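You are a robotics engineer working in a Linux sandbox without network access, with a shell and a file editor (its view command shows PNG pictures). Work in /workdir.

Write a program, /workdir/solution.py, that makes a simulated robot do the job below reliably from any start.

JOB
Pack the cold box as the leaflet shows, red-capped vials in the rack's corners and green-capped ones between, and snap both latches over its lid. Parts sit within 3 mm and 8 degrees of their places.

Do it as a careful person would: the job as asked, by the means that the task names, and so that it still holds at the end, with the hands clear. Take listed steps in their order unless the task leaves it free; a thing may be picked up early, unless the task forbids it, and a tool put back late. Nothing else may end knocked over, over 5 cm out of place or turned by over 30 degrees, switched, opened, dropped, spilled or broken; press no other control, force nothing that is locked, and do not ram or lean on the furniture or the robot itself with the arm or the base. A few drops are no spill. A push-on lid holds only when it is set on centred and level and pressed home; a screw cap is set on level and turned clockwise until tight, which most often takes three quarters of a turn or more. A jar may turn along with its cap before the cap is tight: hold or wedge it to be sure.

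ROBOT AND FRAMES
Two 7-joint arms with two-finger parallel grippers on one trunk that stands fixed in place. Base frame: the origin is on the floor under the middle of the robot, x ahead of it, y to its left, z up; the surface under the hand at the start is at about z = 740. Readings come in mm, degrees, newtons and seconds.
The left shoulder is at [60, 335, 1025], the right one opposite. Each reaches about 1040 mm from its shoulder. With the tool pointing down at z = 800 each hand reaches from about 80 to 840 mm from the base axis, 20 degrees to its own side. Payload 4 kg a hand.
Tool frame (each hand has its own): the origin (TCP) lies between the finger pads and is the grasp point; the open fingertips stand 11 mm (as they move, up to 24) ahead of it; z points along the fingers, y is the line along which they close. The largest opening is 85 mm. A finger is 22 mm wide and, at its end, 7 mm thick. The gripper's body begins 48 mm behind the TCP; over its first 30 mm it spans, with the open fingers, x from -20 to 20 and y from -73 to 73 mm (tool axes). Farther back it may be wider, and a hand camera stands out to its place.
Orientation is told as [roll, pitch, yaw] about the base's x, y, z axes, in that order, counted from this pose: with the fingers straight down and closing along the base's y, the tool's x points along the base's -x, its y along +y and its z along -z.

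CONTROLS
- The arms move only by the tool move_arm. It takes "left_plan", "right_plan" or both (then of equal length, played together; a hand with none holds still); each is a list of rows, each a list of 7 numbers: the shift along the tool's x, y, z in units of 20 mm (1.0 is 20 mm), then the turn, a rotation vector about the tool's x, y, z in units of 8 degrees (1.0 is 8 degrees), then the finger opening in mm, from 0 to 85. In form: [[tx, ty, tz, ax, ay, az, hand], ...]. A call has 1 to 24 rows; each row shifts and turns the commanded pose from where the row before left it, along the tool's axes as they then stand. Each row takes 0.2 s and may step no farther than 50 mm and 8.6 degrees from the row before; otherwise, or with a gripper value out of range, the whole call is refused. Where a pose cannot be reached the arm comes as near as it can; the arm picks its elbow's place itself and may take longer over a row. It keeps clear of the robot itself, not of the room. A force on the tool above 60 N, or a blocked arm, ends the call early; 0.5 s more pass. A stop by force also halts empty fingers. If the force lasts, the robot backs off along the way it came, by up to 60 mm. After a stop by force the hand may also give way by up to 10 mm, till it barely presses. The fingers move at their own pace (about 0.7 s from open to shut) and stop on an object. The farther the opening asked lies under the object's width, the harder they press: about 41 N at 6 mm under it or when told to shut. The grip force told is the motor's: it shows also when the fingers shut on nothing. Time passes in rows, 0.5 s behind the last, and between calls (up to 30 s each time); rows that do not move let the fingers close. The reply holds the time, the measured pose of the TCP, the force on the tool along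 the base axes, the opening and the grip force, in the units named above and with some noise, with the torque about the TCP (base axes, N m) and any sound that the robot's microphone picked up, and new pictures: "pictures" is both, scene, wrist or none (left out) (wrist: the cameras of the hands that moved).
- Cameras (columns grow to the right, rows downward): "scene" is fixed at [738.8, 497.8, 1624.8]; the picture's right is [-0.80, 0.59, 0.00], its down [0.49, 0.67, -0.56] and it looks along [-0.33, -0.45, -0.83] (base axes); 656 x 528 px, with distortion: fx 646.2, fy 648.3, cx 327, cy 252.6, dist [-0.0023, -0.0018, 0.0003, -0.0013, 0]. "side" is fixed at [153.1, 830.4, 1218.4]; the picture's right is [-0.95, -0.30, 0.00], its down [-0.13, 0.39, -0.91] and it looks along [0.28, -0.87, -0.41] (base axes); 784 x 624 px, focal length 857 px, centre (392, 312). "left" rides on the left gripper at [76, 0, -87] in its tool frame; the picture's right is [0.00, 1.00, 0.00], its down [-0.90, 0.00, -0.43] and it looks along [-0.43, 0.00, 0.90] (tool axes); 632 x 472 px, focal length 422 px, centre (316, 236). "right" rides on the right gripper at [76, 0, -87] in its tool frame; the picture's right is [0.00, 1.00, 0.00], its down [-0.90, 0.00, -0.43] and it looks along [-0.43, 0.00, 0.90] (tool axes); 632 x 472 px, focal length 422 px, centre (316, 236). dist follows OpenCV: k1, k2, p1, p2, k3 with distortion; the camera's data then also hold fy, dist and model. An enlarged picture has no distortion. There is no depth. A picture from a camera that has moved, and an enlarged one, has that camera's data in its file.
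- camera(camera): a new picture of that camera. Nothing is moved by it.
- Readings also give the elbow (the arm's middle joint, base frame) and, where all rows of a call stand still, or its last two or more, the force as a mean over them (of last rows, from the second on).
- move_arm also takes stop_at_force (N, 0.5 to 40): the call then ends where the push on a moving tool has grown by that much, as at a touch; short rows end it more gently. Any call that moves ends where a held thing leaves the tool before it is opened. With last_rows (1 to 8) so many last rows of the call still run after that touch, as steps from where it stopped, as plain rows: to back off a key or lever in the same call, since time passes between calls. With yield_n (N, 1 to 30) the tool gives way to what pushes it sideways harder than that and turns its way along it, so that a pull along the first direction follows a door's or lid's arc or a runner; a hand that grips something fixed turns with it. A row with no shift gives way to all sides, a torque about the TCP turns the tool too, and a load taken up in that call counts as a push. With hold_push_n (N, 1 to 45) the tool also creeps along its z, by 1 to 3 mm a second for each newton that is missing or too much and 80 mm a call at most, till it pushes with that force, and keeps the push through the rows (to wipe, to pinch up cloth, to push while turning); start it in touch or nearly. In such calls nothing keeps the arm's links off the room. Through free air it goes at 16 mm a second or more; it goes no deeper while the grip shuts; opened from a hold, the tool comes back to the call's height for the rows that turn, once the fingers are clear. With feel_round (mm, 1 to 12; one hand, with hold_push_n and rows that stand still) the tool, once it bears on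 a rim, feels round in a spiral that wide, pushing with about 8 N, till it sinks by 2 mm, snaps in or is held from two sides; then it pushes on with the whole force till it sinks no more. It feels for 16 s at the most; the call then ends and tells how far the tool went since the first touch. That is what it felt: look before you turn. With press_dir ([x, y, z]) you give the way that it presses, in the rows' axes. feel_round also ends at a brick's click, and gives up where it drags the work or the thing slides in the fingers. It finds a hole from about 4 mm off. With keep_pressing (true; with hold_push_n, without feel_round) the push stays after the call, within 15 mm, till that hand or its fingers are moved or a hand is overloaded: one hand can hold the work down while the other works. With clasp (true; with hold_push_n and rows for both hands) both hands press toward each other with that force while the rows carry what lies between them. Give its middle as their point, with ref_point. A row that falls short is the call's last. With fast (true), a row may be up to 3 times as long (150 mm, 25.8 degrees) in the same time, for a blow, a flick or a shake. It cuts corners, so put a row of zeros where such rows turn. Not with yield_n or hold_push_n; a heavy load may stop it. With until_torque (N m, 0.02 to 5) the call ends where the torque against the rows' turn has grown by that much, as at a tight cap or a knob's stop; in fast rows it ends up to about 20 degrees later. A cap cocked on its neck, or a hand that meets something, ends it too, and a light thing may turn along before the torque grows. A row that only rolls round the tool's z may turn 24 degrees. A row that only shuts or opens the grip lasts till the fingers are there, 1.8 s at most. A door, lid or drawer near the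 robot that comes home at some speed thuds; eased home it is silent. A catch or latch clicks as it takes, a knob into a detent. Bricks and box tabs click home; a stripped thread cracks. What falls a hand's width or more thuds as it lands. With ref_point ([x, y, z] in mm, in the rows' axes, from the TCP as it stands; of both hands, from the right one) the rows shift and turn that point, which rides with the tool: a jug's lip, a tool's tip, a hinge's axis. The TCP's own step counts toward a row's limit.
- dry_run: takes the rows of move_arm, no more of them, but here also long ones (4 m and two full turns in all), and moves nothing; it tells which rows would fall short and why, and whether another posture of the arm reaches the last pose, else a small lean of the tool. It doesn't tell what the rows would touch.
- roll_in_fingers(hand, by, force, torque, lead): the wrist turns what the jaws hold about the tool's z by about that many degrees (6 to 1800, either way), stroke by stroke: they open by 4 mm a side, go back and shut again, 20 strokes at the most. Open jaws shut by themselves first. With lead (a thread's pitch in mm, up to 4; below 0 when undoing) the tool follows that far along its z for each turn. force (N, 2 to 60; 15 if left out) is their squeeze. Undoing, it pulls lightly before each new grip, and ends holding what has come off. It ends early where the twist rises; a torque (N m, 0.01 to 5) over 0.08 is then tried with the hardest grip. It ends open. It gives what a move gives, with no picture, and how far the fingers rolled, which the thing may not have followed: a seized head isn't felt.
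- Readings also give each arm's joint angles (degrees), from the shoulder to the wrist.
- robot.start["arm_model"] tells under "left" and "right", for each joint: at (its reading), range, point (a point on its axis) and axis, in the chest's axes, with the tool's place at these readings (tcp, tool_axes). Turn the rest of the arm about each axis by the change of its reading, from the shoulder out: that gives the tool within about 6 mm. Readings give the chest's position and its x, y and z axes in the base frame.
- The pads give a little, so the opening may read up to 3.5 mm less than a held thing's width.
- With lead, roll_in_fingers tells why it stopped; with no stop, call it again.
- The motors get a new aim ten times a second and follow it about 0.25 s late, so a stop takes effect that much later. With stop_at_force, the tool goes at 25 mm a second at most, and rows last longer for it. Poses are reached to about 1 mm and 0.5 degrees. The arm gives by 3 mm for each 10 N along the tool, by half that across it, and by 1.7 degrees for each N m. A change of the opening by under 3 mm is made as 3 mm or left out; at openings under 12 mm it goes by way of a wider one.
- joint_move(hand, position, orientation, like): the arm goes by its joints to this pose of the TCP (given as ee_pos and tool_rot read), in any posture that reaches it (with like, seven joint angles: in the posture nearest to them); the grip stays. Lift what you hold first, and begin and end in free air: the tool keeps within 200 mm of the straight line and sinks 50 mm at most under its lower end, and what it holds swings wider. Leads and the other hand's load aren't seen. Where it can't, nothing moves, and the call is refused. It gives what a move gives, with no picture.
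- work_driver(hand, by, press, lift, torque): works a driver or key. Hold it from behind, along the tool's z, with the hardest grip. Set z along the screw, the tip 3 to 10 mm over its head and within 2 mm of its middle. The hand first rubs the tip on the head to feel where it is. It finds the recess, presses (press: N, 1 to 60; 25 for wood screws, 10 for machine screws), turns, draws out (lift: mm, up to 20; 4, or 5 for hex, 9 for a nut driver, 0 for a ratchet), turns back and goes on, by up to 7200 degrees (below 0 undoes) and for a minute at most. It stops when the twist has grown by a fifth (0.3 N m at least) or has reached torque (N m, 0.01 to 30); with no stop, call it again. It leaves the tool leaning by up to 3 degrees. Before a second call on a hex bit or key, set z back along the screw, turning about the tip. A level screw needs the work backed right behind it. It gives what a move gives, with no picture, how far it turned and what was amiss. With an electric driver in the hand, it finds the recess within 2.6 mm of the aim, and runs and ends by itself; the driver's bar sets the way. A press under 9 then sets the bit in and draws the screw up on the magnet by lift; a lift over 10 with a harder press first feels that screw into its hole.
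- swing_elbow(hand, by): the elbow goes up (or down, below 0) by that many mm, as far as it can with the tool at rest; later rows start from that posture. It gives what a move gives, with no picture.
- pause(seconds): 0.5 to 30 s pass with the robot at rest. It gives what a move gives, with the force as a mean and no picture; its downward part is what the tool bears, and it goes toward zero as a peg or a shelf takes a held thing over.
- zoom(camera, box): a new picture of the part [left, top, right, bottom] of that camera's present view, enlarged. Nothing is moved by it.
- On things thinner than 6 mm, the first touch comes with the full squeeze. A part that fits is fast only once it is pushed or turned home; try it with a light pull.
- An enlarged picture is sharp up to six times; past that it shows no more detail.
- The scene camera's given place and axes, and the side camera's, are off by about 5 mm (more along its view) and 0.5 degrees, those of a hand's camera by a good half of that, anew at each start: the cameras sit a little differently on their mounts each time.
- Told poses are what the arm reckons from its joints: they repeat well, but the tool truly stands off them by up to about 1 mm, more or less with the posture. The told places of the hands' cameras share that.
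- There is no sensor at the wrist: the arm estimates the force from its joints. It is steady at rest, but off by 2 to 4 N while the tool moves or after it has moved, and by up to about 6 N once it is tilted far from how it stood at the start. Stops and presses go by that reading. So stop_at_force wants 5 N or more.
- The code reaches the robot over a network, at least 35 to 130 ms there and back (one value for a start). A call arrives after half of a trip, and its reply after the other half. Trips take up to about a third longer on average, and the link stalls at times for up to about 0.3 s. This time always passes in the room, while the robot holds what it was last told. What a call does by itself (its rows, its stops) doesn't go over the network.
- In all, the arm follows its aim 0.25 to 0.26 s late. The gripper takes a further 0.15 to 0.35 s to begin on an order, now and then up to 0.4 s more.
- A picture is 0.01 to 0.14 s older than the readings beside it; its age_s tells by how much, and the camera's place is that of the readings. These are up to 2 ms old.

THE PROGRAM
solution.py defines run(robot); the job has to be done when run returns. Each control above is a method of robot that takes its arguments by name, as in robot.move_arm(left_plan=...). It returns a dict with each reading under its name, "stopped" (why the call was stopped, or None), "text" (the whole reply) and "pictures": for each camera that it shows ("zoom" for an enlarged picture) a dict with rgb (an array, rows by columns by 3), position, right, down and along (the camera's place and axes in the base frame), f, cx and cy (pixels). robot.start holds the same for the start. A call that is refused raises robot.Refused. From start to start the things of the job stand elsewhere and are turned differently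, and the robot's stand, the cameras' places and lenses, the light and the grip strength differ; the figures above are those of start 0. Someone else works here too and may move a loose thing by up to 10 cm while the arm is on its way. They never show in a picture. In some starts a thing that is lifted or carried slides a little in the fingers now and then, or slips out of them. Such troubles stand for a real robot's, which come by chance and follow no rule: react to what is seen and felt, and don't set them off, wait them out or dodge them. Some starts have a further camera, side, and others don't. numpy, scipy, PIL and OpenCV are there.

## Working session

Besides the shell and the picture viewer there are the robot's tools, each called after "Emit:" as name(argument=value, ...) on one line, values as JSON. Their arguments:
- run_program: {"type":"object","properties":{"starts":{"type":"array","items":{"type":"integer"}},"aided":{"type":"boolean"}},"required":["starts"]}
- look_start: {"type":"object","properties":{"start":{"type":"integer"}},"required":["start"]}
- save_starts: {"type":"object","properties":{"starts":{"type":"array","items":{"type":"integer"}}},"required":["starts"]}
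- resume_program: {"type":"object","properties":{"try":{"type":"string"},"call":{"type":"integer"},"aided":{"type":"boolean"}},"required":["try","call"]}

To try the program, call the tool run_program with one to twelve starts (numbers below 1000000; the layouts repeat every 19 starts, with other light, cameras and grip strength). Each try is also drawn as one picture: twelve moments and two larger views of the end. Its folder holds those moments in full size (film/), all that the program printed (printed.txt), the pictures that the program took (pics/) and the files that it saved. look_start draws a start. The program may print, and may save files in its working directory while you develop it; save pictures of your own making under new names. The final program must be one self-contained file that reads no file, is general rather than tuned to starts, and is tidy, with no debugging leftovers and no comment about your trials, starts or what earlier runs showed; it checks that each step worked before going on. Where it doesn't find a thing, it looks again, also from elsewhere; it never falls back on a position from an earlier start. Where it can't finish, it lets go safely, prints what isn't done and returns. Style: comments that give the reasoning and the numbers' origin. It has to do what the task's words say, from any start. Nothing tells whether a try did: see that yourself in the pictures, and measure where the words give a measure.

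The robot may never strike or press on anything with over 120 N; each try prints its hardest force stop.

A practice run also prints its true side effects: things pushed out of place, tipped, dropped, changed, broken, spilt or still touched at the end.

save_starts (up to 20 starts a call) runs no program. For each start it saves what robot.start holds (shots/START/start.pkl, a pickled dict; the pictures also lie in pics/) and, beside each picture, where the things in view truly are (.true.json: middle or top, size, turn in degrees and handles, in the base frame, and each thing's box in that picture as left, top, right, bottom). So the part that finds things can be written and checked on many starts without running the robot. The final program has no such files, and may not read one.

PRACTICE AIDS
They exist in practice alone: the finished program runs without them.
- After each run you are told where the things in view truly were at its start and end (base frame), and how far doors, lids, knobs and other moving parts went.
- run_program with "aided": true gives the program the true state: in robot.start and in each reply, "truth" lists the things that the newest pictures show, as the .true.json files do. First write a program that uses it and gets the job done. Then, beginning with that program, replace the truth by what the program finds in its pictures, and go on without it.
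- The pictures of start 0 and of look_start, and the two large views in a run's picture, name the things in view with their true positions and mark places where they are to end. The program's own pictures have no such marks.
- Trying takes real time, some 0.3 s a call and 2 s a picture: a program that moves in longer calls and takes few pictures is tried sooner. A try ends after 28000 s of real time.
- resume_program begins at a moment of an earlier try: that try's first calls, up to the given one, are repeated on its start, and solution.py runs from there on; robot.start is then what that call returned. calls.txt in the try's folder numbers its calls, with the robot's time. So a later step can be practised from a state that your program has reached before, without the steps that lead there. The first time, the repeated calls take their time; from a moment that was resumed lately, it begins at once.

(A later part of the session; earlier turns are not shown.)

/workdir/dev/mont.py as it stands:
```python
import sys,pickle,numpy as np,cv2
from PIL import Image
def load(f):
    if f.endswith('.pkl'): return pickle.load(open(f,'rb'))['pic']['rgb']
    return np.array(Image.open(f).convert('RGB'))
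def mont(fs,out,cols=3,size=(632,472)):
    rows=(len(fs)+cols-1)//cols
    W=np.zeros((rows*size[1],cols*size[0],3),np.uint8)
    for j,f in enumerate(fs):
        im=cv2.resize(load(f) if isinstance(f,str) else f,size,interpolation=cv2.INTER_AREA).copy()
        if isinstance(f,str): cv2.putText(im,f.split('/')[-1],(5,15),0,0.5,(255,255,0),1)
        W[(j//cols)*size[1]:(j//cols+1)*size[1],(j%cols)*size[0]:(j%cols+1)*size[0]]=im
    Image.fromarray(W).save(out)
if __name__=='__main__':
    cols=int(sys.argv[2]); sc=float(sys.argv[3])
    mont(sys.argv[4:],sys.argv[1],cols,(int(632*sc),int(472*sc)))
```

```bash
cd /workdir; cut -c1-220 $(ls -d runs/* | tail -1)/log.txt | head -90
```

```text
[0 0s] box [532.2  19.5 751.9] 0.9550007443665932 (1.0, 96, np.float64(1.2166782231755426))
[10 23s] mount right [0.14, 1.27, 0.39, 0.25, 0.16, -0.33, -0.24, -0.65, -0.33, 0.4, 0.01] [0.08, 0.21] [525.4  16.3 747.7]
[14 33s] survey {'coolant pack': [], 'vial rack': [(367.0, 14.0, 749.0, 1)], 'red-capped vial': [(417.0, -123.0, 747.0, 0), (370.0, -118.0, 746.0, 0), (354.0, -71.0, 746.0, 0), (402.0, -59.0, 748.0, 0)], 'green-capped vi
[24 55s] mount left [-2.13, 0.21, -3.7, 0.26, 0.32, -0.03, 1.55, 0.76, 0.12, 0.1, -0.01] [0.13, 0.33] [525.3  16.1 747.8]
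[28 66s] survey {'coolant pack': [(386.0, 195.0, 746.0, -89), (385.0, 248.0, 746.0, -89), (383.0, 355.0, 747.0, -89), (384.0, 301.0, 747.0, -89)], 'vial rack': [(368.0, 14.0, 748.0, 1)], 'red-capped vial': [(417.0, -123.
[30 71s] grasp coolant pack [385.2 354.8 747.5] -89.0 (np.float64(26.34937236747851), np.float64(90.98185716847757), Hold(lean=-8, offset=-4))
[32 75s] pick 31.5 [385.2 355.7 747.5] -89.9 [0.83, 53.0, 0.17]
[32 75s]    all [385.2 354.9 747.8] -89.1
[34 78s] pick 0 [385.1 355.8 747.8] -89.4 [0.82, 46.0, 0.21]
[34 78s]    all [385.1 355.5 747.5] -90.1
[34 78s] settled 0 [-0.1  0.2  0.3] [-0.  -0.  -0.1]
[35 79s] closed 14.7 [ 0.2 -1.8  0.6]
[36 80s] grasped [-1.1 -0.  -0.1 -0.3  1.  -0.3] [0.93, 51.0, 0.32] 14.7
[40 87s] hover [0.1 0.4 0.1 0.2 0.1 0.8] [0.76, 41.0, 0.32] 14.7
[40 87s] box refit [0.65, -0.44, 0.01] [1.0, 40.0, 0.28]
[42 89s] settled 1 [-0.2 -0.2 -0.5] [ 0.  -0.1  0. ]
[44 92s] settled 1 [-0.2  0.   0.1] [ 0.  -0.1  0. ]
[54 100s] settled 9 [ 0.  -0.4  0.2] [ 0.2  0.2 -0.3]
[55 102s] STOP stopped in row 4 (left hand): the force on the tool changed by as much as was asked; the commanded pose now lies on the row's line, as far along as the tool got [] [525.   61.8 886. ] [-1.4 -0.6  0.9] 14.7
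[55 102s] lowered [-0.5 -0.  38.8  0.1  0.2 -0.2] [-1.4 -0.6  0.9]
[56 102s] blocked [ 1.2  0.6 -0.2  0.1 -0.5 -3. ] [0.94, 51.0, 0.29] 14.7
[59 106s] hover [ 1.3  0.6 -0.4  0.2 -0.8 -2.9] [0.8, 44.0, 0.3] 14.7
[59 106s] box refit [0.2, 0.51, 0.04] [1.0, 39.0, 0.31]
[64 110s] settled 4 [-0.   0.   0.5] [0.1 0.  0.1]
[65 112s] settled 0 [-0.   0.1 -0.3] [0.1 0.  0.1]
[69 117s] settled 3 [ 0.2 -0.1 -0. ] [ 0.5 -0.   0.1]
[70 118s] STOP stopped in row 4 (left hand): the force on the tool changed by as much as was asked; the commanded pose now lies on the row's line, as far along as the tool got [] [525.5  62.3 886.2] [-1.6 -1.  -1.7] 14.7
[70 118s] lowered [-0.2 -0.2 39.  -0.2 -0.   0.2] [-1.6 -1.  -1.7]
[71 119s] blocked [ 1.3  0.7 -0.2  0.2 -0.6 -3.1] [0.96, 52.0, 0.28] 14.7
[74 123s] hover [ 0.9  0.7 -0.4  0.2 -0.4 -2.6] [0.87, 48.0, 0.31] 14.7
[74 123s] box refit [0.02, 0.0, -0.04] [1.0, 39.0, 0.31]
[82 129s] settled 7 [0.1 0.4 0.7] [-0.1  0.4  0.1]
[86 134s] settled 3 [-0.1  0.3 -0. ] [0.1 0.  0.1]
[92 140s] settled 5 [ 0.   0.4 -0.5] [-0.1 -0.4 -0.1]
[93 141s] STOP stopped in row 4 (left hand): the force on the tool changed by as much as was asked; the commanded pose now lies on the row's line, as far along as the tool got [] [525.5  62.6 885.8] [-2.8 -3.4 -1.2] 14.7
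[93 141s] lowered [ 0.4  0.1 38.5  0.  -0.6  0. ] [-2.8 -3.4 -1.2]
[94 142s] blocked [ 1.4  0.7 -0.2  0.2 -0.7 -3.1] [0.98, 53.0, 0.28] 14.7
```

```bash
cd /workdir; wc -l src/*.py; cat build.py; cat src/a_geometry.py src/b_parts.py
```

```text
  135 src/a_geometry.py
  144 src/b_parts.py
  234 src/c_vision.py
  128 src/d_arm.py
  358 src/e_job.py
   28 src/z_debug.py
 1027 total
"""build.py [final] : join src/*.py into solution.py"""
import glob,sys,re
final='final' in sys.argv
text=''.join(open(f).read() for f in sorted(glob.glob('/workdir/src/[a-z]_*.py')) if not(final and 'debug' in f))
if final: text=''.join(l for l in text.splitlines(True) if '#DBG' not in l)
for extra in sys.argv[1:]:
    if extra.endswith('.py'): text+=open(extra).read()
compile(text,'solution.py','exec'); open('/workdir/solution.py','w').write(text)
"""Pack the cold box in the leaflet's order, then snap both latches over its lid.

Order: four coolant packs along the walls, the rack, red-capped vials in its corners,
green-capped ones between, the inner cover, the logger in the cover's ring, the lid.

The gaps are 0.5 to 1.3 mm a side, less than the hand cameras' mounting error. So each
arm first calibrates its camera on the box's rim, and then works from its own pictures:
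a part's known outline is fitted to the edges seen, on the table, in the fingers and in
the box. Lengths are in mm and angles in degrees; poses are 4 x 4 matrices. The parts'
sizes were measured from calibrated pictures, the gripper's from its data and its profile.
"""
import math
from collections import namedtuple

import cv2
import numpy as np
from scipy.ndimage import map_coordinates
from scipy.optimize import least_squares
from scipy.spatial.transform import Rotation


class Trouble(Exception):
    """A step did not work; the text says why."""


# ---------------------------------------------------------------- poses

X, Y, Z = np.eye(3)
FINGERS_DOWN = np.diag([-1.0, 1.0, -1.0, 1.0])
inv = np.linalg.inv
norm = np.linalg.norm


def shift(x=0.0, y=0.0, z=0.0):
    pose = np.eye(4)
    pose[:3, 3] = x, y, z
    return pose


def turn(axis, angle=1.0):
    pose = np.eye(4)
    pose[:3, :3] = Rotation.from_rotvec(np.multiply(axis, angle), degrees=True).as_matrix()
    return pose


def twist(six):
    """The pose for a shift (first three numbers) and a rotation vector (last three)."""
    return shift(*six[:3]) @ turn(six[3:])


def untwist(pose):
    return np.r_[pose[:3, 3], Rotation.from_matrix(pose[:3, :3]).as_rotvec(degrees=True)]


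def apply(pose, points):
    return np.asarray(points, float) @ pose[:3, :3].T + pose[:3, 3]


def unit(vectors):
    return vectors / np.maximum(norm(vectors, axis=-1, keepdims=True), 1e-9)


def wrap(angle, period=360.0):
    return (angle + period / 2) % period - period / 2


def yaw_of(pose):
    """Heading by the y axis, which stays level when a hand leans."""
    return math.degrees(math.atan2(-pose[0, 1], pose[1, 1]))


def tilt_of(pose):
    return math.degrees(math.acos(np.clip(pose[2, 2], -1, 1)))


def apart(a, b):
    """The level distance between two poses."""
    return norm(a[:2, 3] - b[:2, 3])


def hand(yaw, lean=0.0):
    """Fingers down; with a positive lean the wrist tips away from the camera's side."""
    return turn(Z, yaw) @ turn(Y, lean) @ FINGERS_DOWN


# A block is (pose, low corner, high corner).

def block(pose, x, y, z):
    return (pose, *np.array([sorted(x), sorted(y), sorted(z)], float).T)


def hidden(eye, points, blocks):
    """Which points lie behind or in one of the blocks, seen from the eye."""
    out = np.zeros(points.shape[:-1], bool)
    for pose, low, high in blocks:
        start = apply(inv(pose), eye)
        way = (points - eye) @ pose[:3, :3] + 1e-9
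        a, b = (low - start) / way, (high - start) / way
        enter, leave = np.minimum(a, b).max(-1), np.maximum(a, b).min(-1)
        out |= (enter < leave) & (enter < 1) & (leave > 0)
    return out


# ---------------------------------------------------------------- the gripper's shape

def fingertip(opening):
    """How far the tips stand ahead of the TCP: 11 mm when open, on links of 57.5 mm."""
    return math.sqrt(57.5 ** 2 - (opening / 2 - 5.7) ** 2) - 33


def finger_blocks(tool, opening, margin=0.0):
    """Pad, its backing and the knuckle of both fingers."""
    half, tip = opening / 2, fingertip(opening)
    return [block(tool, (-wide - margin, wide + margin),
                  (side * (half - margin), side * (half + thick + margin)),
                  (tip - upper, tip - lower + margin))
            for side in (-1, 1)
            for wide, thick, lower, upper in ((11, 7.5, 0, 38), (8, 14, 6, 38), (14.5, 32, 38, 60))]


def gripper_points(opening):
    """Points on the underside of everything that rides on the wrist, in the tool frame."""
    tool, spread = np.eye(4), 62 + opening / 7.5
    blocks = finger_blocks(tool, opening) + [
        block(tool, (-20, 20), (8 - spread, spread - 8), (-80, -35)),    # links, lower half
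        block(tool, (-20, 20), (-spread, spread), (-80, -50)),           # links, upper half
        block(tool, (-58, 95), (-18, 18), (-125, -78)),                  # camera, its counterpart
        block(tool, (-45, 45), (-45, 45), (-200, -95)),                  # body
        block(tool, (0, 95), (-48, 48), (-200, -125))]                   # the wrist's sensor head
    points = []
    for _, low, high in blocks:
        xs, ys = (np.linspace(low[k], high[k], 2 + int((high[k] - low[k]) / 9)) for k in (0, 1))
        points += [(x, y, z) for x in xs for y in ys for z in (high[2], (low[2] + high[2]) / 2)]
    return np.array(points)


# ---------------------------------------------------------------- the parts

# Samples along an edge between two faces. A rounded edge has its points on the rounding's
# axis. With `crease` it is seen whenever the first face is, otherwise only as a silhouette.
# `channel` names the picture that falls off outward across it ("any": any change of colour).
Edge = namedtuple("Edge", "points along face other radius crease channel")


def line(start, end, face, other, radius=0.0, crease=False, channel="any"):
    start, end = np.array(start, float), np.array(end, float)
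    count = int(np.clip(norm(end - start) / 3, 8, 24))
    points = np.linspace(start, end, count)
    return Edge(points, *(np.tile(v, (count, 1)) for v in (unit(end - start), face, other)),
                radius, crease, channel)


def circle(size, z, face=Z, radius=0.0, crease=False, channel="any", centre=(0, 0), count=36):
    angles = np.arange(count) * 2 * math.pi / count
    out = np.c_[np.cos(angles), np.sin(angles), np.zeros(count)]
    points = out * (size - radius) + (*centre, z) - face * radius
    return Edge(points, np.cross(Z, out), np.tile(face, (count, 1)), out, radius, crease, channel)


def rectangle(half_x, half_y, z, face=Z, radius=0.0, crease=False, channel="any"):
    inner = np.array([half_x - radius, half_y - radius, 0])
    middle = Z * z - face * radius
    return [line(middle + (out - 0.94 * np.cross(Z, out)) * inner,
                 middle + (out + 0.94 * np.cross(Z, out)) * inner, face, out, radius, crease, channel)
            for out in (X, Y, -X, -Y)]


def uprights(half_x, half_y, low, high, radius, channel="any"):
    """The four upright edges of a block; with the radius at its full size, a cylinder's wall."""
    feet = [(sx * X * (half_x - radius) + sy * Y * (half_y - radius), sx * X, sy * Y)
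            for sx in (-1, 1) for sy in (-1, 1)]
    return [line(foot + Z * low, foot + Z * high, a, b, radius, False, channel) for foot, a, b in feet]


class Kind:
    """A kind of part. Its frame has the origin in the middle of its underside, z up.

    solids:  upright prisms (half x, half y, corner radius, top) that together enclose it;
             the last one is what the fingers hold
    period:  the turn after which it looks the same (0: round)
    edges:   its outline; `stem_hides` if the last solid can stand in front of it
    pattern: (channel, height, on, off): seen from above at that height, the channel is high
             where on(x, y) holds and low where off(x, y) does
    tips:    how high above its underside the fingertips come when they hold it
    """

    def __init__(self, name, solids, period, edges, pattern, tips=0.0, stem_hides=False, count=1):
        self.name, self.solids, self.period, self.edges = name, solids, period, edges
        self.pattern, self.tips, self.stem_hides, self.count = pattern, tips, stem_hides, count
        self.height = max(solid[3] for solid in solids)
        self.width = 2 * solids[-1][0]
        self.size = max(math.hypot(hx - r, hy - r) + r for hx, hy, r, _ in solids)

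    def blocks(self, pose, margin=1.0):
        return [block(pose, (-hx - margin, hx + margin), (-hy - margin, hy + margin), (0, top + margin))
                for hx, hy, _, top in self.solids]

    def distance(self, pose, points):
        """How far the points stay clear of the part, on their way straight down to where they are."""
        local = apply(inv(pose), points)
        gaps = []
        for hx, hy, r, top in self.solids:
            beyond = np.abs(local[:, :2]) - (hx - r, hy - r)
            level = norm(np.maximum(beyond, 0), axis=1) + np.minimum(beyond.max(1), 0) - r
            gaps.append(np.maximum(level, local[:, 2] - top))
        return np.min(gaps)


def band(inner, outer):
    return lambda x, y: (np.hypot(x, y) >= inner) & (np.hypot(x, y) <= outer)


def frame(inner, outer, longer=0.0):
    def inside(x, y):
        reach = np.maximum(abs(x), abs(y) - longer)
        return (reach >= inner) & (reach <= outer)
    return inside


# The box, in its own frame (x away from the robot, latches at +y and -y).
RIM = 115.0          # top of the blue shell
LINER = 113.2        # top of the white liner
FLOOR = 17.0
GUIDES = 57.0        # top of the ribs that part the packs' slots from the rack's place
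POSTS = 87.0         # top of the corner posts, which carry the inner cover
SLOT = 53.5          # from the middle to a pack's slot, between rib (43) and wall (64)
# The rack, and the cover's ring.
RACK_TOP = 19.0
HOLE_FLOOR = 3.0
PITCH = 25.0
HOLES = [(i * PITCH, j * PITCH) for i in (-1, 0, 1) for j in (-1, 0, 1) if i or j]
PLATE = 4.0
RING_TOP = 12.5
PLUG = 5.0           # the lid's underside reaches this far into the box


def from_holes(x, y):
    return np.min([np.hypot(x - a, y - b) for a, b in HOLES], axis=0)


def vial(colour):
    return Kind(colour + "-capped vial", [(8, 8, 8, 30), (7.5, 7.5, 7.5, 38)], 0,
                [circle(7.5, 38, Z, 0.7, channel=colour), circle(7.5, 34.8, -Z, 0.3, channel=colour)],
                (colour + " mask", 37, band(0, 6), band(10.5, 14)), tips=30, count=4)


BOX = Kind("cold box", [(17, 140, 0, 80), (22, 110, 0, 94), (83, 83, 0, RIM)], 90,
           rectangle(65.55, 65.55, LINER, crease=True, channel="bright"),
           ("blue mask", LINER, frame(68, 80), frame(48, 62)))
PACK = Kind("coolant pack", [(9.5, 41, 0, 56), (7.3, 7.3, 7.3, 68)], 180,
            rectangle(9.5, 41, 56, Z, 3) + uprights(9.5, 41, 12, 52, 3) + [circle(7.3, 68, Z, 1, count=24)],
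            ("pale", 55, frame(0, 7, 31.5), frame(12, 17, 31.5)), tips=58.5, stem_hides=True, count=4)
PACK_BODY = np.array([(0, y, z) for y in (-34, -26, -18, 18, 26, 34) for z in (15, 35, 54)], float)
RACK = Kind("vial rack", [(39.5, 39.5, 0, RACK_TOP), (7.8, 7.8, 7.8, 64)], 90,
            [circle(8.55, RACK_TOP, crease=True, channel="dark", centre=hole, count=24) for hole in HOLES]
            + rectangle(39.6, 39.6, RACK_TOP, crease=True, channel="bright"),
            ("white", RACK_TOP, lambda x, y: frame(9, 37)(x, y) & (from_holes(x, y) > 10.5),
             lambda x, y: from_holes(x, y) < 7), tips=51, stem_hides=True)
RED, GREEN = vial("red"), vial("green")
COVER = Kind("inner cover", [(63, 63, 0, PLATE), (27, 27, 27, RING_TOP)], 90,
             [circle(23.6, RING_TOP, crease=True, channel="dark", count=48),
              circle(27, RING_TOP, crease=True, channel="bright", count=48)]
             + rectangle(62.9, 62.9, PLATE, crease=True),
             ("white", RING_TOP, band(24.2, 26.4), lambda x, y: band(20, 22.6)(x, y) | band(28, 30)(x, y)),
             tips=5.5)
LOGGER = Kind("temperature logger", [(23, 23, 23, 16)], 0,
              [circle(23, 16, Z, 1.5, channel="yellow", count=72),
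               circle(23, 0, -Z, 1.0, channel="yellow", count=72)],
              ("yellow mask", 12, band(16, 20), band(29, 34)), tips=10)
LID = Kind("lid", [(83, 83, 0, 23), (19, 19, 19, 45)], 90,
           [circle(19, 45, Z, 2, channel="blue", count=48)] + rectangle(83, 83, 23, Z, 3)
           + rectangle(83, 83, PLUG, -Z, 3),
           ("blue mask", 41, band(0, 15), band(27, 45)), tips=30)
PARTS = (PACK, RACK, RED, GREEN, COVER, LOGGER, LID)
# The leaflet's stand, in the box's frame: it begins about 120 mm behind the middle and leans back.
LEAFLET = Kind("leaflet", [(200, 260, 0, 30), (165, 260, 0, 80), (130, 260, 0, 130), (95, 260, 0, 250)],
               0, [], None)
LEAFLET_AT = shift(330)
```

```bash
cd /workdir; cat src/c_vision.py
```

```text
# ---------------------------------------------------------------- seeing

def white_balance(rgb):
    """Gains that make the neutral things (table, liner, fingers) grey and the bright ones 0.8."""
    pixels = rgb[::3, ::3].reshape(-1, 3).astype(np.float32)
    gains = np.ones(3, np.float32)
    for limit in (0.3, 0.18, 0.1):
        top = (pixels * gains).max(1)
        neutral = (top - (pixels * gains).min(1) < limit * top) & (pixels.max(1) < 250) & (top > 25)
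        if neutral.sum() > 50:
            gains = 1 / np.median(pixels[neutral] / pixels[neutral].mean(1, keepdims=True), axis=0)
    return gains * 0.8 / np.percentile(pixels.mean(1), 92)


class View:
    """A picture with its camera's pose (x right, y down, z along) and what stands in its way."""

    # Hue range and least saturation of each colour after white balance. The mat's hue is 190.
    HUES = {"red": (-14, 14, 0.3), "green": (115, 168, 0.28), "yellow": (32, 58, 0.4),
            "blue": (207, 235, 0.42), "pale": (195, 212, 0.12)}

    def __init__(self, picture, pose, gains, tool=None, blocks=()):
        self.picture, self.pose, self.tool, self.blocks = picture, pose, tool, list(blocks)
        self.focal = np.array([picture["f"], picture.get("fy", picture["f"])])
        self.centre = np.array([picture["cx"], picture["cy"]]) - 0.5
        self.rgb = picture["rgb"].astype(np.float32) * np.float32(gains)
        self.channels = {}
        self.gains = gains  #DBG

    @property
    def eye(self):
        return self.pose[:3, 3]

    def project(self, points):
        local = (points - self.eye) @ self.pose[:3, :3]
        return local[..., :2] / np.maximum(local[..., 2:], 1.0) * self.focal + self.centre

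    def sees(self, points, blocks=(), border=2):
        pixels = self.project(points)
        inside = (pixels > border) & (pixels < np.array(self.rgb.shape[1::-1]) - 1 - border)
        return inside.all(-1) & ~hidden(self.eye, points, self.blocks + list(blocks))

    def channel(self, name):
        if name not in self.channels:
            self.channels[name] = np.asarray(self.make_channel(name), np.float32)
        return self.channels[name]

    def make_channel(self, name):
        red, green, blue = self.rgb.transpose(2, 0, 1)
        if name == "hsv":
            return cv2.cvtColor(cv2.GaussianBlur(self.rgb, (0, 0), 0.7), cv2.COLOR_RGB2HSV)
        if name.endswith(" mask"):
            low, high, least = self.HUES[name.split()[0]]
            hue, saturation, value = self.channel("hsv").transpose(2, 0, 1)
            return ((hue - low) % 360 <= high - low) & (saturation > least) & (value > 0.15)
        if name == "pale":
            # A pack's top is the brightest light blue there is; its cap, and in glare all of it, is white.
            _, saturation, value = self.channel("hsv").transpose(2, 0, 1)
            return value * np.maximum(self.channel("pale mask") * (saturation < 0.5), 0.6 * (saturation <= 0.12))
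        if name == "white":
            return np.log(np.maximum(self.rgb.min(2), 0.1))
        grey = 0.3 * red + 0.59 * green + 0.11 * blue
        return {"bright": grey, "dark": -grey, "red": red - green, "green": green - (red + blue) / 2,
                "yellow": (red + green) / 2 - blue, "blue": blue - red}[name]

    def find_edges(self, points, along, out, channel, reach):
        """Search `reach` pixels to each side of the points for the edge. Gives the edge's
        pixels, the direction across it, and whether there was one."""
        pixels = self.project(points)
        tangent = unit(self.project(points + 0.1 * along) - pixels)
        across = tangent[:, ::-1] * (-1, 1)
        across *= np.sign(np.sum(across * (self.project(points + 0.1 * out) - pixels), 1))[:, None]
        steps = np.arange(-reach - 1.25, reach + 1.3, 0.25)
        grid = (pixels[:, None, None] + steps[:, None, None] * across[:, None, None]
                + np.array([-1, 0, 1])[:, None] * tangent[:, None, None])

        def fall(image):
            profile = map_coordinates(image, [grid[..., 1], grid[..., 0]], order=1, mode="nearest").mean(2)
            return profile[:, :-6] - profile[:, 6:]

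        if channel == "any":
            strength = np.sqrt(np.mean([fall(self.rgb[..., k]) ** 2 for k in range(3)], axis=0))
        else:
            strength = fall(self.channel(channel))
        steps, rows = steps[3:-3], np.arange(len(points))
        best = np.clip((strength * np.exp(-0.5 * (steps / (1.2 * reach)) ** 2)).argmax(1), 2, len(steps) - 3)
        for _ in range(2):
            best = np.clip(best + np.sign(strength[rows, best + 1] - strength[rows, best - 1]).astype(int)
                           * (np.maximum(strength[rows, best + 1], strength[rows, best - 1]) > strength[rows, best]),
                           2, len(steps) - 3)
        before, peak, after = (strength[rows, best + k] for k in (-2, 0, 2))
        offset = steps[best] + 0.25 * (before - after) / np.minimum(before - 2 * peak + after, -1e-6)
        # Steps under 0.025 of white are grain.
        found = (peak > 0.025) & (peak >= before) & (peak >= after)
        return pixels + offset[:, None] * across, across, found


Sighting = namedtuple("Sighting", "view points pixels across found")


def sight(view, kind, pose, reach, blocks=(), edges=None):
    """Where the picture has the edges that the part would show at this pose; points in its frame."""
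    eye = apply(inv(pose), view.eye)
    stem = kind.blocks(pose)[-1:] if kind.stem_hides else []
    by_channel = {}
    for edge in edges or kind.edges:
        ray = unit(edge.points - eye)
        first, second = np.sum(edge.face * ray, 1) < 0, np.sum(edge.other * ray, 1) < 0
        if edge.crease:
            shown, out = first, edge.other
        else:
            out = unit(np.cross(edge.along, ray))
            shown, out = first != second, out * np.sign(np.sum(out * (edge.face + edge.other), 1))[:, None]
        by_channel.setdefault(edge.channel, []).append(np.c_[edge.points + edge.radius * out, edge.along, out][shown])
    parts = []
    for channel, samples in by_channel.items():
        samples = np.vstack(samples)
        world, on_stem = apply(pose, samples[:, :3]), samples[:, 2] > kind.solids[0][3] + 0.5
        samples = samples[view.sees(world, blocks) & (on_stem | ~hidden(view.eye, world, stem))]
        along, out = samples[:, 3:6] @ pose[:3, :3].T, samples[:, 6:] @ pose[:3, :3].T
        parts.append((samples[:, :3], *view.find_edges(apply(pose, samples[:, :3]), along, out, channel, reach)))
    return Sighting(view, *(np.concatenate(column) for column in zip(*parts)))


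def misses(sightings, pose):
    """In pixels, how far each edge that was found lies from the part's outline."""
    return np.concatenate([np.sum((s.view.project(apply(pose, s.points)) - s.pixels) * s.across, 1)[s.found]
                           for s in sightings])


# quality: the share of the outline in view that has an edge within a pixel; seen: that many
# samples; doubt: how loosely they fix the level position, in mm for a pixel of noise.
Fit = namedtuple("Fit", "pose quality seen doubt")


def fit(kind, pose, views, leeway, reaches=(6, 3, 2), pivot=None, blocks=(), edges=None):
    """Move the part's outline onto the edges in the views. `leeway` tells how far the given
    pose may be off: three shifts and three turns, in the frame `pivot` (else the part's)."""
    pivot = pose if pivot is None else pivot
    relative, leeway, change = inv(pivot) @ pose, np.array(leeway, float), np.zeros(6)

    def posed(six):
        return pivot @ twist(six) @ relative

    for reach in reaches:
        sightings = [sight(view, kind, posed(change), reach, blocks, edges) for view in views]
        for _ in range(4):
            miss = misses(sightings, posed(change))
            slopes = np.array([misses(sightings, posed(change + 0.01 * d)) - miss for d in np.eye(6)]).T
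            slopes *= leeway / 0.01
            weights = 1 / (1 + (miss / (reach / 4)) ** 2)
            spread = inv(slopes.T @ (slopes * weights[:, None]) + np.eye(6))
            change -= leeway * (spread @ (slopes.T @ (miss * weights) + change / np.maximum(leeway, 1e-9)))
    seen = int(np.sum(abs(misses(sightings, posed(change))) < 1.0))
    result = Fit(posed(change), seen / max(1, sum(len(s.found) for s in sightings)), seen,
                 norm((leeway * np.sqrt(np.diag(spread)))[:2]))
    DBG.fit(kind, result, sightings)  #DBG
    return result


def level_leeway(kind, far, height=0.0):
    """For a part that stands upright: it may be `far` mm off, and turned to match."""
    return far, far, height, 0, 0, (far * 57 / kind.size if kind.period else 0)


def candidates(view, kind, ground, centre, span, blocks=(), most=6):
    """Poses at which the part's pattern shows, best first, on the level `ground` near `centre`."""
    channel, height, on, off = kind.pattern
    cell = 2.5 if kind is BOX else 1.25
    steps = np.arange(-span, span, cell)
    xs, ys = np.meshgrid(centre[0] + steps, centre[1] + steps)
    grid = np.stack([xs, ys, np.full_like(xs, ground + height)], -1)
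    pixels = view.project(grid).astype(np.float32)
    valid = cv2.resize(view.sees(grid[::4, ::4], blocks).astype(np.float32), xs.shape)
    flat = cv2.remap(view.channel(channel), pixels[..., 0], pixels[..., 1], cv2.INTER_LINEAR) * valid
    if channel.endswith("mask") and flat.sum() * cell ** 2 < 40:
        return []
    half = int(min(kind.size + 12, 46 if kind in (COVER, LID) else 115) / cell)
    kx, ky = np.meshgrid(*[np.arange(-half, half + 1) * cell] * 2)

    def mean(region, yaw):
        c, s = math.cos(math.radians(yaw)), math.sin(math.radians(yaw))
        kernel = region(c * kx + s * ky, c * ky - s * kx).astype(np.float32)
        total, share = (cv2.filter2D(image, -1, kernel / kernel.sum(), borderType=cv2.BORDER_CONSTANT)
                        for image in (flat, valid))
        return np.where(share > 0.55, total / np.maximum(share, 0.55), np.nan)

    # The patterns of cover and lid are round; their turn is found from their sides afterwards.
    yaws = [0] if kind in (COVER, LID) or not kind.period else np.arange(-kind.period / 2, kind.period / 2, 7.5)
    scores = np.nan_to_num([mean(on, yaw) - mean(off, yaw) for yaw in yaws])
    score, found = scores.max(0), []
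    while len(found) < most and score.max() > (0.4 if channel.endswith("mask") else 0.06):
        row, column = np.unravel_index(score.argmax(), score.shape)
        pose = shift(xs[row, column], ys[row, column], ground) @ turn(Z, yaws[scores[:, row, column].argmax()])
        found.append(square_up(view, kind, pose, blocks) if kind in (COVER, LID) else pose)
        score[np.hypot(xs - pose[0, 3], ys - pose[1, 3]) < max(18, 0.4 * kind.size)] = 0
    return found


def square_up(view, kind, pose, blocks):
    """Turn a square part about its middle to where its sides meet the most edges."""
    half, _, _, top = kind.solids[0]
    sides = np.vstack([edge.points for edge in rectangle(half, half, top - 1)])
    poses = [pose @ turn(Z, yaw) for yaw in np.arange(-45, 45, 1.0)]
    points = np.array([apply(p, sides) for p in poses])
    pixels = view.project(points)
    smooth = cv2.GaussianBlur(view.rgb, (0, 0), 2)
    slope = np.sqrt(sum(cv2.Sobel(smooth, -1, *d) ** 2 for d in ((1, 0), (0, 1))).sum(2))
    values = map_coordinates(np.sqrt(slope), [pixels[..., 1], pixels[..., 0]], order=1)
    return poses[int((values * view.sees(points, blocks)).sum(1).argmax())]


def share_of(view, mask, points, blocks=()):
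    """The share of the points in view that show a colour."""
    pixels = view.project(points)[view.sees(points, blocks)]
    return map_coordinates(view.channel(mask), pixels.T[::-1], order=1).sum() / max(1, len(pixels))


def detect(view, kind, ground, centre, span=260, blocks=()):
    """The parts of a kind that stand in view: patterns that their outline confirms, best first."""
    whole = sum(len(edge.points) for edge in kind.edges if edge.crease or edge.face[0, 2] > 0)
    found = []
    for pose in candidates(view, kind, ground, centre, span, blocks, kind.count + 3):
        result = fit(kind, pose, [view], level_leeway(kind, 8, 5), (7, 4, 2), blocks=blocks)
        if result.quality > 0.6 and result.seen > 0.25 * whole and result.doubt < 1.5 and (
                kind is not PACK or share_of(view, "pale mask", apply(result.pose, PACK_BODY), blocks) > 0.3):
            found.append(result)
    distinct = []
    for result in sorted(found, key=lambda f: -f.quality):
        if all(apart(result.pose, other.pose) > 14 for other in distinct):
            distinct.append(result)
    return distinct[:kind.count]
```

```bash
cd /workdir; cat src/d_arm.py src/z_debug.py dev/lib.py
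```

```text
# ---------------------------------------------------------------- one arm

# The hand camera's nominal place in the tool frame: 25.5 degrees off the fingers' direction.
NOMINAL_MOUNT = shift(76, 0, -87) @ turn(Y, -25.5) @ turn(Z, 90)


class Dropped(Trouble):
    """The fingers no longer hold the part."""


class Arm:
    def __init__(self, robot, name):
        self.robot, self.name = robot, name
        self.side = 1 if name == "left" else -1
        self.shoulder = np.array([60, 335 * self.side, 1025.0])
        self.mount = NOMINAL_MOUNT
        self.gains = white_balance(robot.start["pictures"][name]["rgb"])
        self.box = None         # the box's pose as this arm reckons it; the arms differ by a mm or two
        self.order = 85.0       # the opening last asked for
        self.holding = None
        self.read(robot.start)

    def read(self, reply):
        roll, pitch, yaw = reply[self.name + "_tool_rot"]
        self.pose = shift(*reply[self.name + "_ee_pos"]) @ turn(Z, yaw) @ turn(Y, pitch) @ turn(X, roll) @ FINGERS_DOWN
        self.opening = reply[self.name + "_opening"]
        self.force = np.array(reply[self.name + "_contact_force"], float)
        DBG.t = reply["t"]  #DBG

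    def yaw(self, pose):
        """The pose's yaw within this wrist's range, whose middle is 130 degrees to the arm's side."""
        return wrap(yaw_of(pose) - 130 * self.side) + 130 * self.side

    def reaches(self, pose):
        """The wrist (310 mm behind the TCP) can be 243 to 735 mm from the shoulder."""
        return (255 < norm(apply(pose, (0, 0, -310)) - self.shoulder) < 722
                and -15 <= self.side * self.yaw(pose) <= 275)

    def between(self, start, goal, step):
        """Poses a row apart: a straight line, turning the way the wrist can go."""
        yaws = self.yaw(start), self.yaw(goal)
        first, last = (turn(Z, -yaw) @ shift(*-pose[:3, 3]) @ pose for yaw, pose in zip(yaws, (start, goal)))
        lean, way = untwist(inv(first) @ last)[3:], goal[:3, 3] - start[:3, 3]
        count = max(1, math.ceil(norm(way) / step), math.ceil((abs(yaws[1] - yaws[0]) + norm(lean)) / 8.2))
        return [shift(*(start[:3, 3] + way * t)) @ turn(Z, yaws[0] + (yaws[1] - yaws[0]) * t) @ first @ turn(lean, t)
                for t in np.arange(1, count + 1) / count]

    def rows(self, poses):
        steps = [untwist(inv(a) @ b) for a, b in zip([self.pose] + poses, poses)]
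        return [[*map(float, step / (20, 20, 20, 8, 8, 8)), float(self.order)] for step in steps]

    def send(self, rows, **options):
        reply = self.robot.move_arm(**{self.name + "_plan": rows}, **options)
        DBG.calls = getattr(DBG, "calls", 0) + 1  #DBG
        self.read(reply)
        if reply["stopped"] or "sound" in reply["text"] or "heard" in reply["text"]: DBG.log("STOP", reply["stopped"], [l for l in reply["text"].split("\n") if "sound" in l or "heard" in l], self.pose[:3, 3], self.force, self.opening)  #DBG
        if self.holding and self.opening < self.holding.width - 5:
            kind, self.holding = self.holding, None
            raise Dropped(f"the {kind.name} left the fingers")
        return reply

    def move(self, *goals, step=40.0, touch=None):
        """Go through the poses. With `touch` (N) a contact ends it; gives whether it got there."""
        poses = []
        for goal in goals:
            # The arm follows 0.25 s late; a row's rest keeps it from cutting a corner.
            poses += poses[-1:] + self.between(poses[-1] if poses else self.pose, goal, step)
        for first in range(0, len(poses), 24):
            stopped = self.send(self.rows(poses[first:first + 24]), **({"stop_at_force": touch} if touch else {}))["stopped"]
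            if stopped and touch:
                return False
            if stopped:
                raise Trouble(f"the {self.name} arm was stopped: {stopped}")
        error = untwist(inv(self.pose) @ goals[-1])
        if not touch and (norm(error[:3]) > 8 or norm(error[3:]) > 4):
            error = untwist(inv(self.rest()) @ goals[-1])
            if norm(error[:3]) > 8 or norm(error[3:]) > 4:
                raise Trouble(f"the {self.name} arm fell short of its aim")
        return True

    def rest(self, rows=1):
        self.send(self.rows([self.pose] * rows))
        return self.pose

    def grip(self, opening):
        self.order = opening
        self.rest()

    def travel(self, goal, clear):
        """Go to the goal, crossing over with the TCP no lower than `clear`."""
        goals = [shift(z=max(0.0, clear - pose[2, 3])) @ pose for pose in (self.pose, goal)] + [goal]
        self.move(*[g for g, before in zip(goals, [self.pose] + goals) if g is goal or norm(g - before) > 0.01],
                  step=30 if self.holding else 45)

    def settle(self, goal, point, tolerance=0.3):
        """Bring a point of the tool frame to where it would be at the goal. The joints stick
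        and jump by about 0.5 mm, but the reading shows it, so correct until it is near enough."""
        for attempt in range(10):
            miss = apply(goal, point) - apply(self.pose, point)
            askew = norm(untwist(inv(self.pose) @ goal)[3:]) > 0.45 + 0.03 * attempt
            if norm(miss[:2]) < tolerance + 0.02 * attempt and abs(miss[2]) < 0.8 and not askew:
                break
            self.move(goal if askew else shift(*(0.8 * miss)) @ self.pose)
        DBG.log("settled", attempt, miss, untwist(inv(self.pose) @ goal)[3:])  #DBG

    def view_of(self, picture):
        return View(picture, self.pose @ self.mount, self.gains, self.pose, finger_blocks(self.pose, self.opening, 1.5))

    def look(self):
        """A picture after a row's rest, so that it agrees with the reading."""
        return self.view_of(self.send(self.rows([self.pose]), pictures="wrist")["pictures"][self.name])

    def look_closer(self, view, points):
        """An enlarged picture of the points, from where the view was taken."""
        pixels, size = view.project(points), np.array(view.rgb.shape[1::-1])
        half = np.clip(np.max((pixels.max(0) - pixels.min(0)) / 2 / size), 0.085, 0.5) * size
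        middle = np.clip((pixels.max(0) + pixels.min(0)) / 2, half, size - half)
        corners = [int(v) for v in np.r_[middle - half, middle + half]]
        DBG.calls += 1  #DBG
        return self.view_of(self.robot.zoom(camera=self.name, box=corners)["pictures"]["zoom"])

    def pose_to_see(self, point, yaw, lean, distance):
        """The pose that shows the point in the free part of the picture, above the fingers."""
        tool = hand(yaw, lean)
        ray = tool[:3, :3] @ (-0.3, 0, 0.954)
        return shift(*(point - distance * ray - apply(tool, NOMINAL_MOUNT[:3, 3]))) @ tool


class _Dbg:
    last = None
    n = 0
    def fit(self, kind, result, sightings): self.last = (kind, result, sightings)
    def draw(self, size=None):
        kind, result, sightings = self.last
        s = sightings[-1]; im = s.view.picture["rgb"]; uv = s.view.project(apply(result.pose, s.points))
        if len(uv) == 0: return cv2.resize(im, (400, 400))
        c = (uv.min(0) + uv.max(0)) / 2; k = 200 / (abs(uv - c).max() * 1.25 + 12)
        im = cv2.warpAffine(im, np.array([[k, 0, 200 - k * c[0]], [0, k, 200 - k * c[1]]]), (400, 400), flags=cv2.INTER_CUBIC)
        good = s.found & (abs(np.sum((uv - s.pixels) * s.across, 1)) < 1)
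        for p, g in zip((uv - c) * k + 200, good):
            cv2.circle(im, (int(round(p[0])), int(round(p[1]))), 1, (0, 255, 0) if g else (255, 0, 255), -1)
        return im
    def snap(self, tag):
        im = self.draw(); self.n += 1
        cv2.putText(im, f"{self.n} {tag} q{self.last[1].quality:.2f}", (3, 14), 0, .5, (255, 255, 0), 1)
        cv2.imwrite(f"fit{self.n:03d}.jpg", im[..., ::-1])
    def keep(self, tag, view, **more):
        import pickle
        self.k = getattr(self, "k", 0) + 1
        pic = dict(view.picture); pic["rgb"] = cv2.imencode(".png", pic["rgb"])[1]
        pickle.dump(dict(pic=pic, pose=view.pose, tool=view.tool, blocks=view.blocks, gains=view.gains, **more), open(f"v{self.k:03d}_{tag}.pkl", "wb"))
    def log(self, *a):
        np.set_printoptions(precision=1, suppress=True, linewidth=200)
        with open("log.txt", "a") as f: print(f"[{getattr(self, 'calls', 0)} {getattr(self, 't', 0):.0f}s]", *a, file=f)
DBG = _Dbg()
import glob,pickle,json,sys,time
sys.path.insert(0,'/workdir/dev')
for _f in sorted(glob.glob('/workdir/src/[a-z]_*.py')): exec(compile(open(_f).read(),_f,'exec'))
from mont import mont
np.set_printoptions(precision=2,suppress=True,linewidth=200)
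def told(pic):
    T=np.eye(4); U,_,Vt=np.linalg.svd(np.array([pic['right'],pic['down'],pic['along']]).T); T[:3,:3]=U@Vt; T[:3,3]=pic['position']; return T
def kept(f):
    d=pickle.load(open(f,'rb')); d['pic']['rgb']=cv2.imdecode(d['pic']['rgb'],1)
    return View(d['pic'],d['pose'],d['gains'],d['tool'],d['blocks']),d
```

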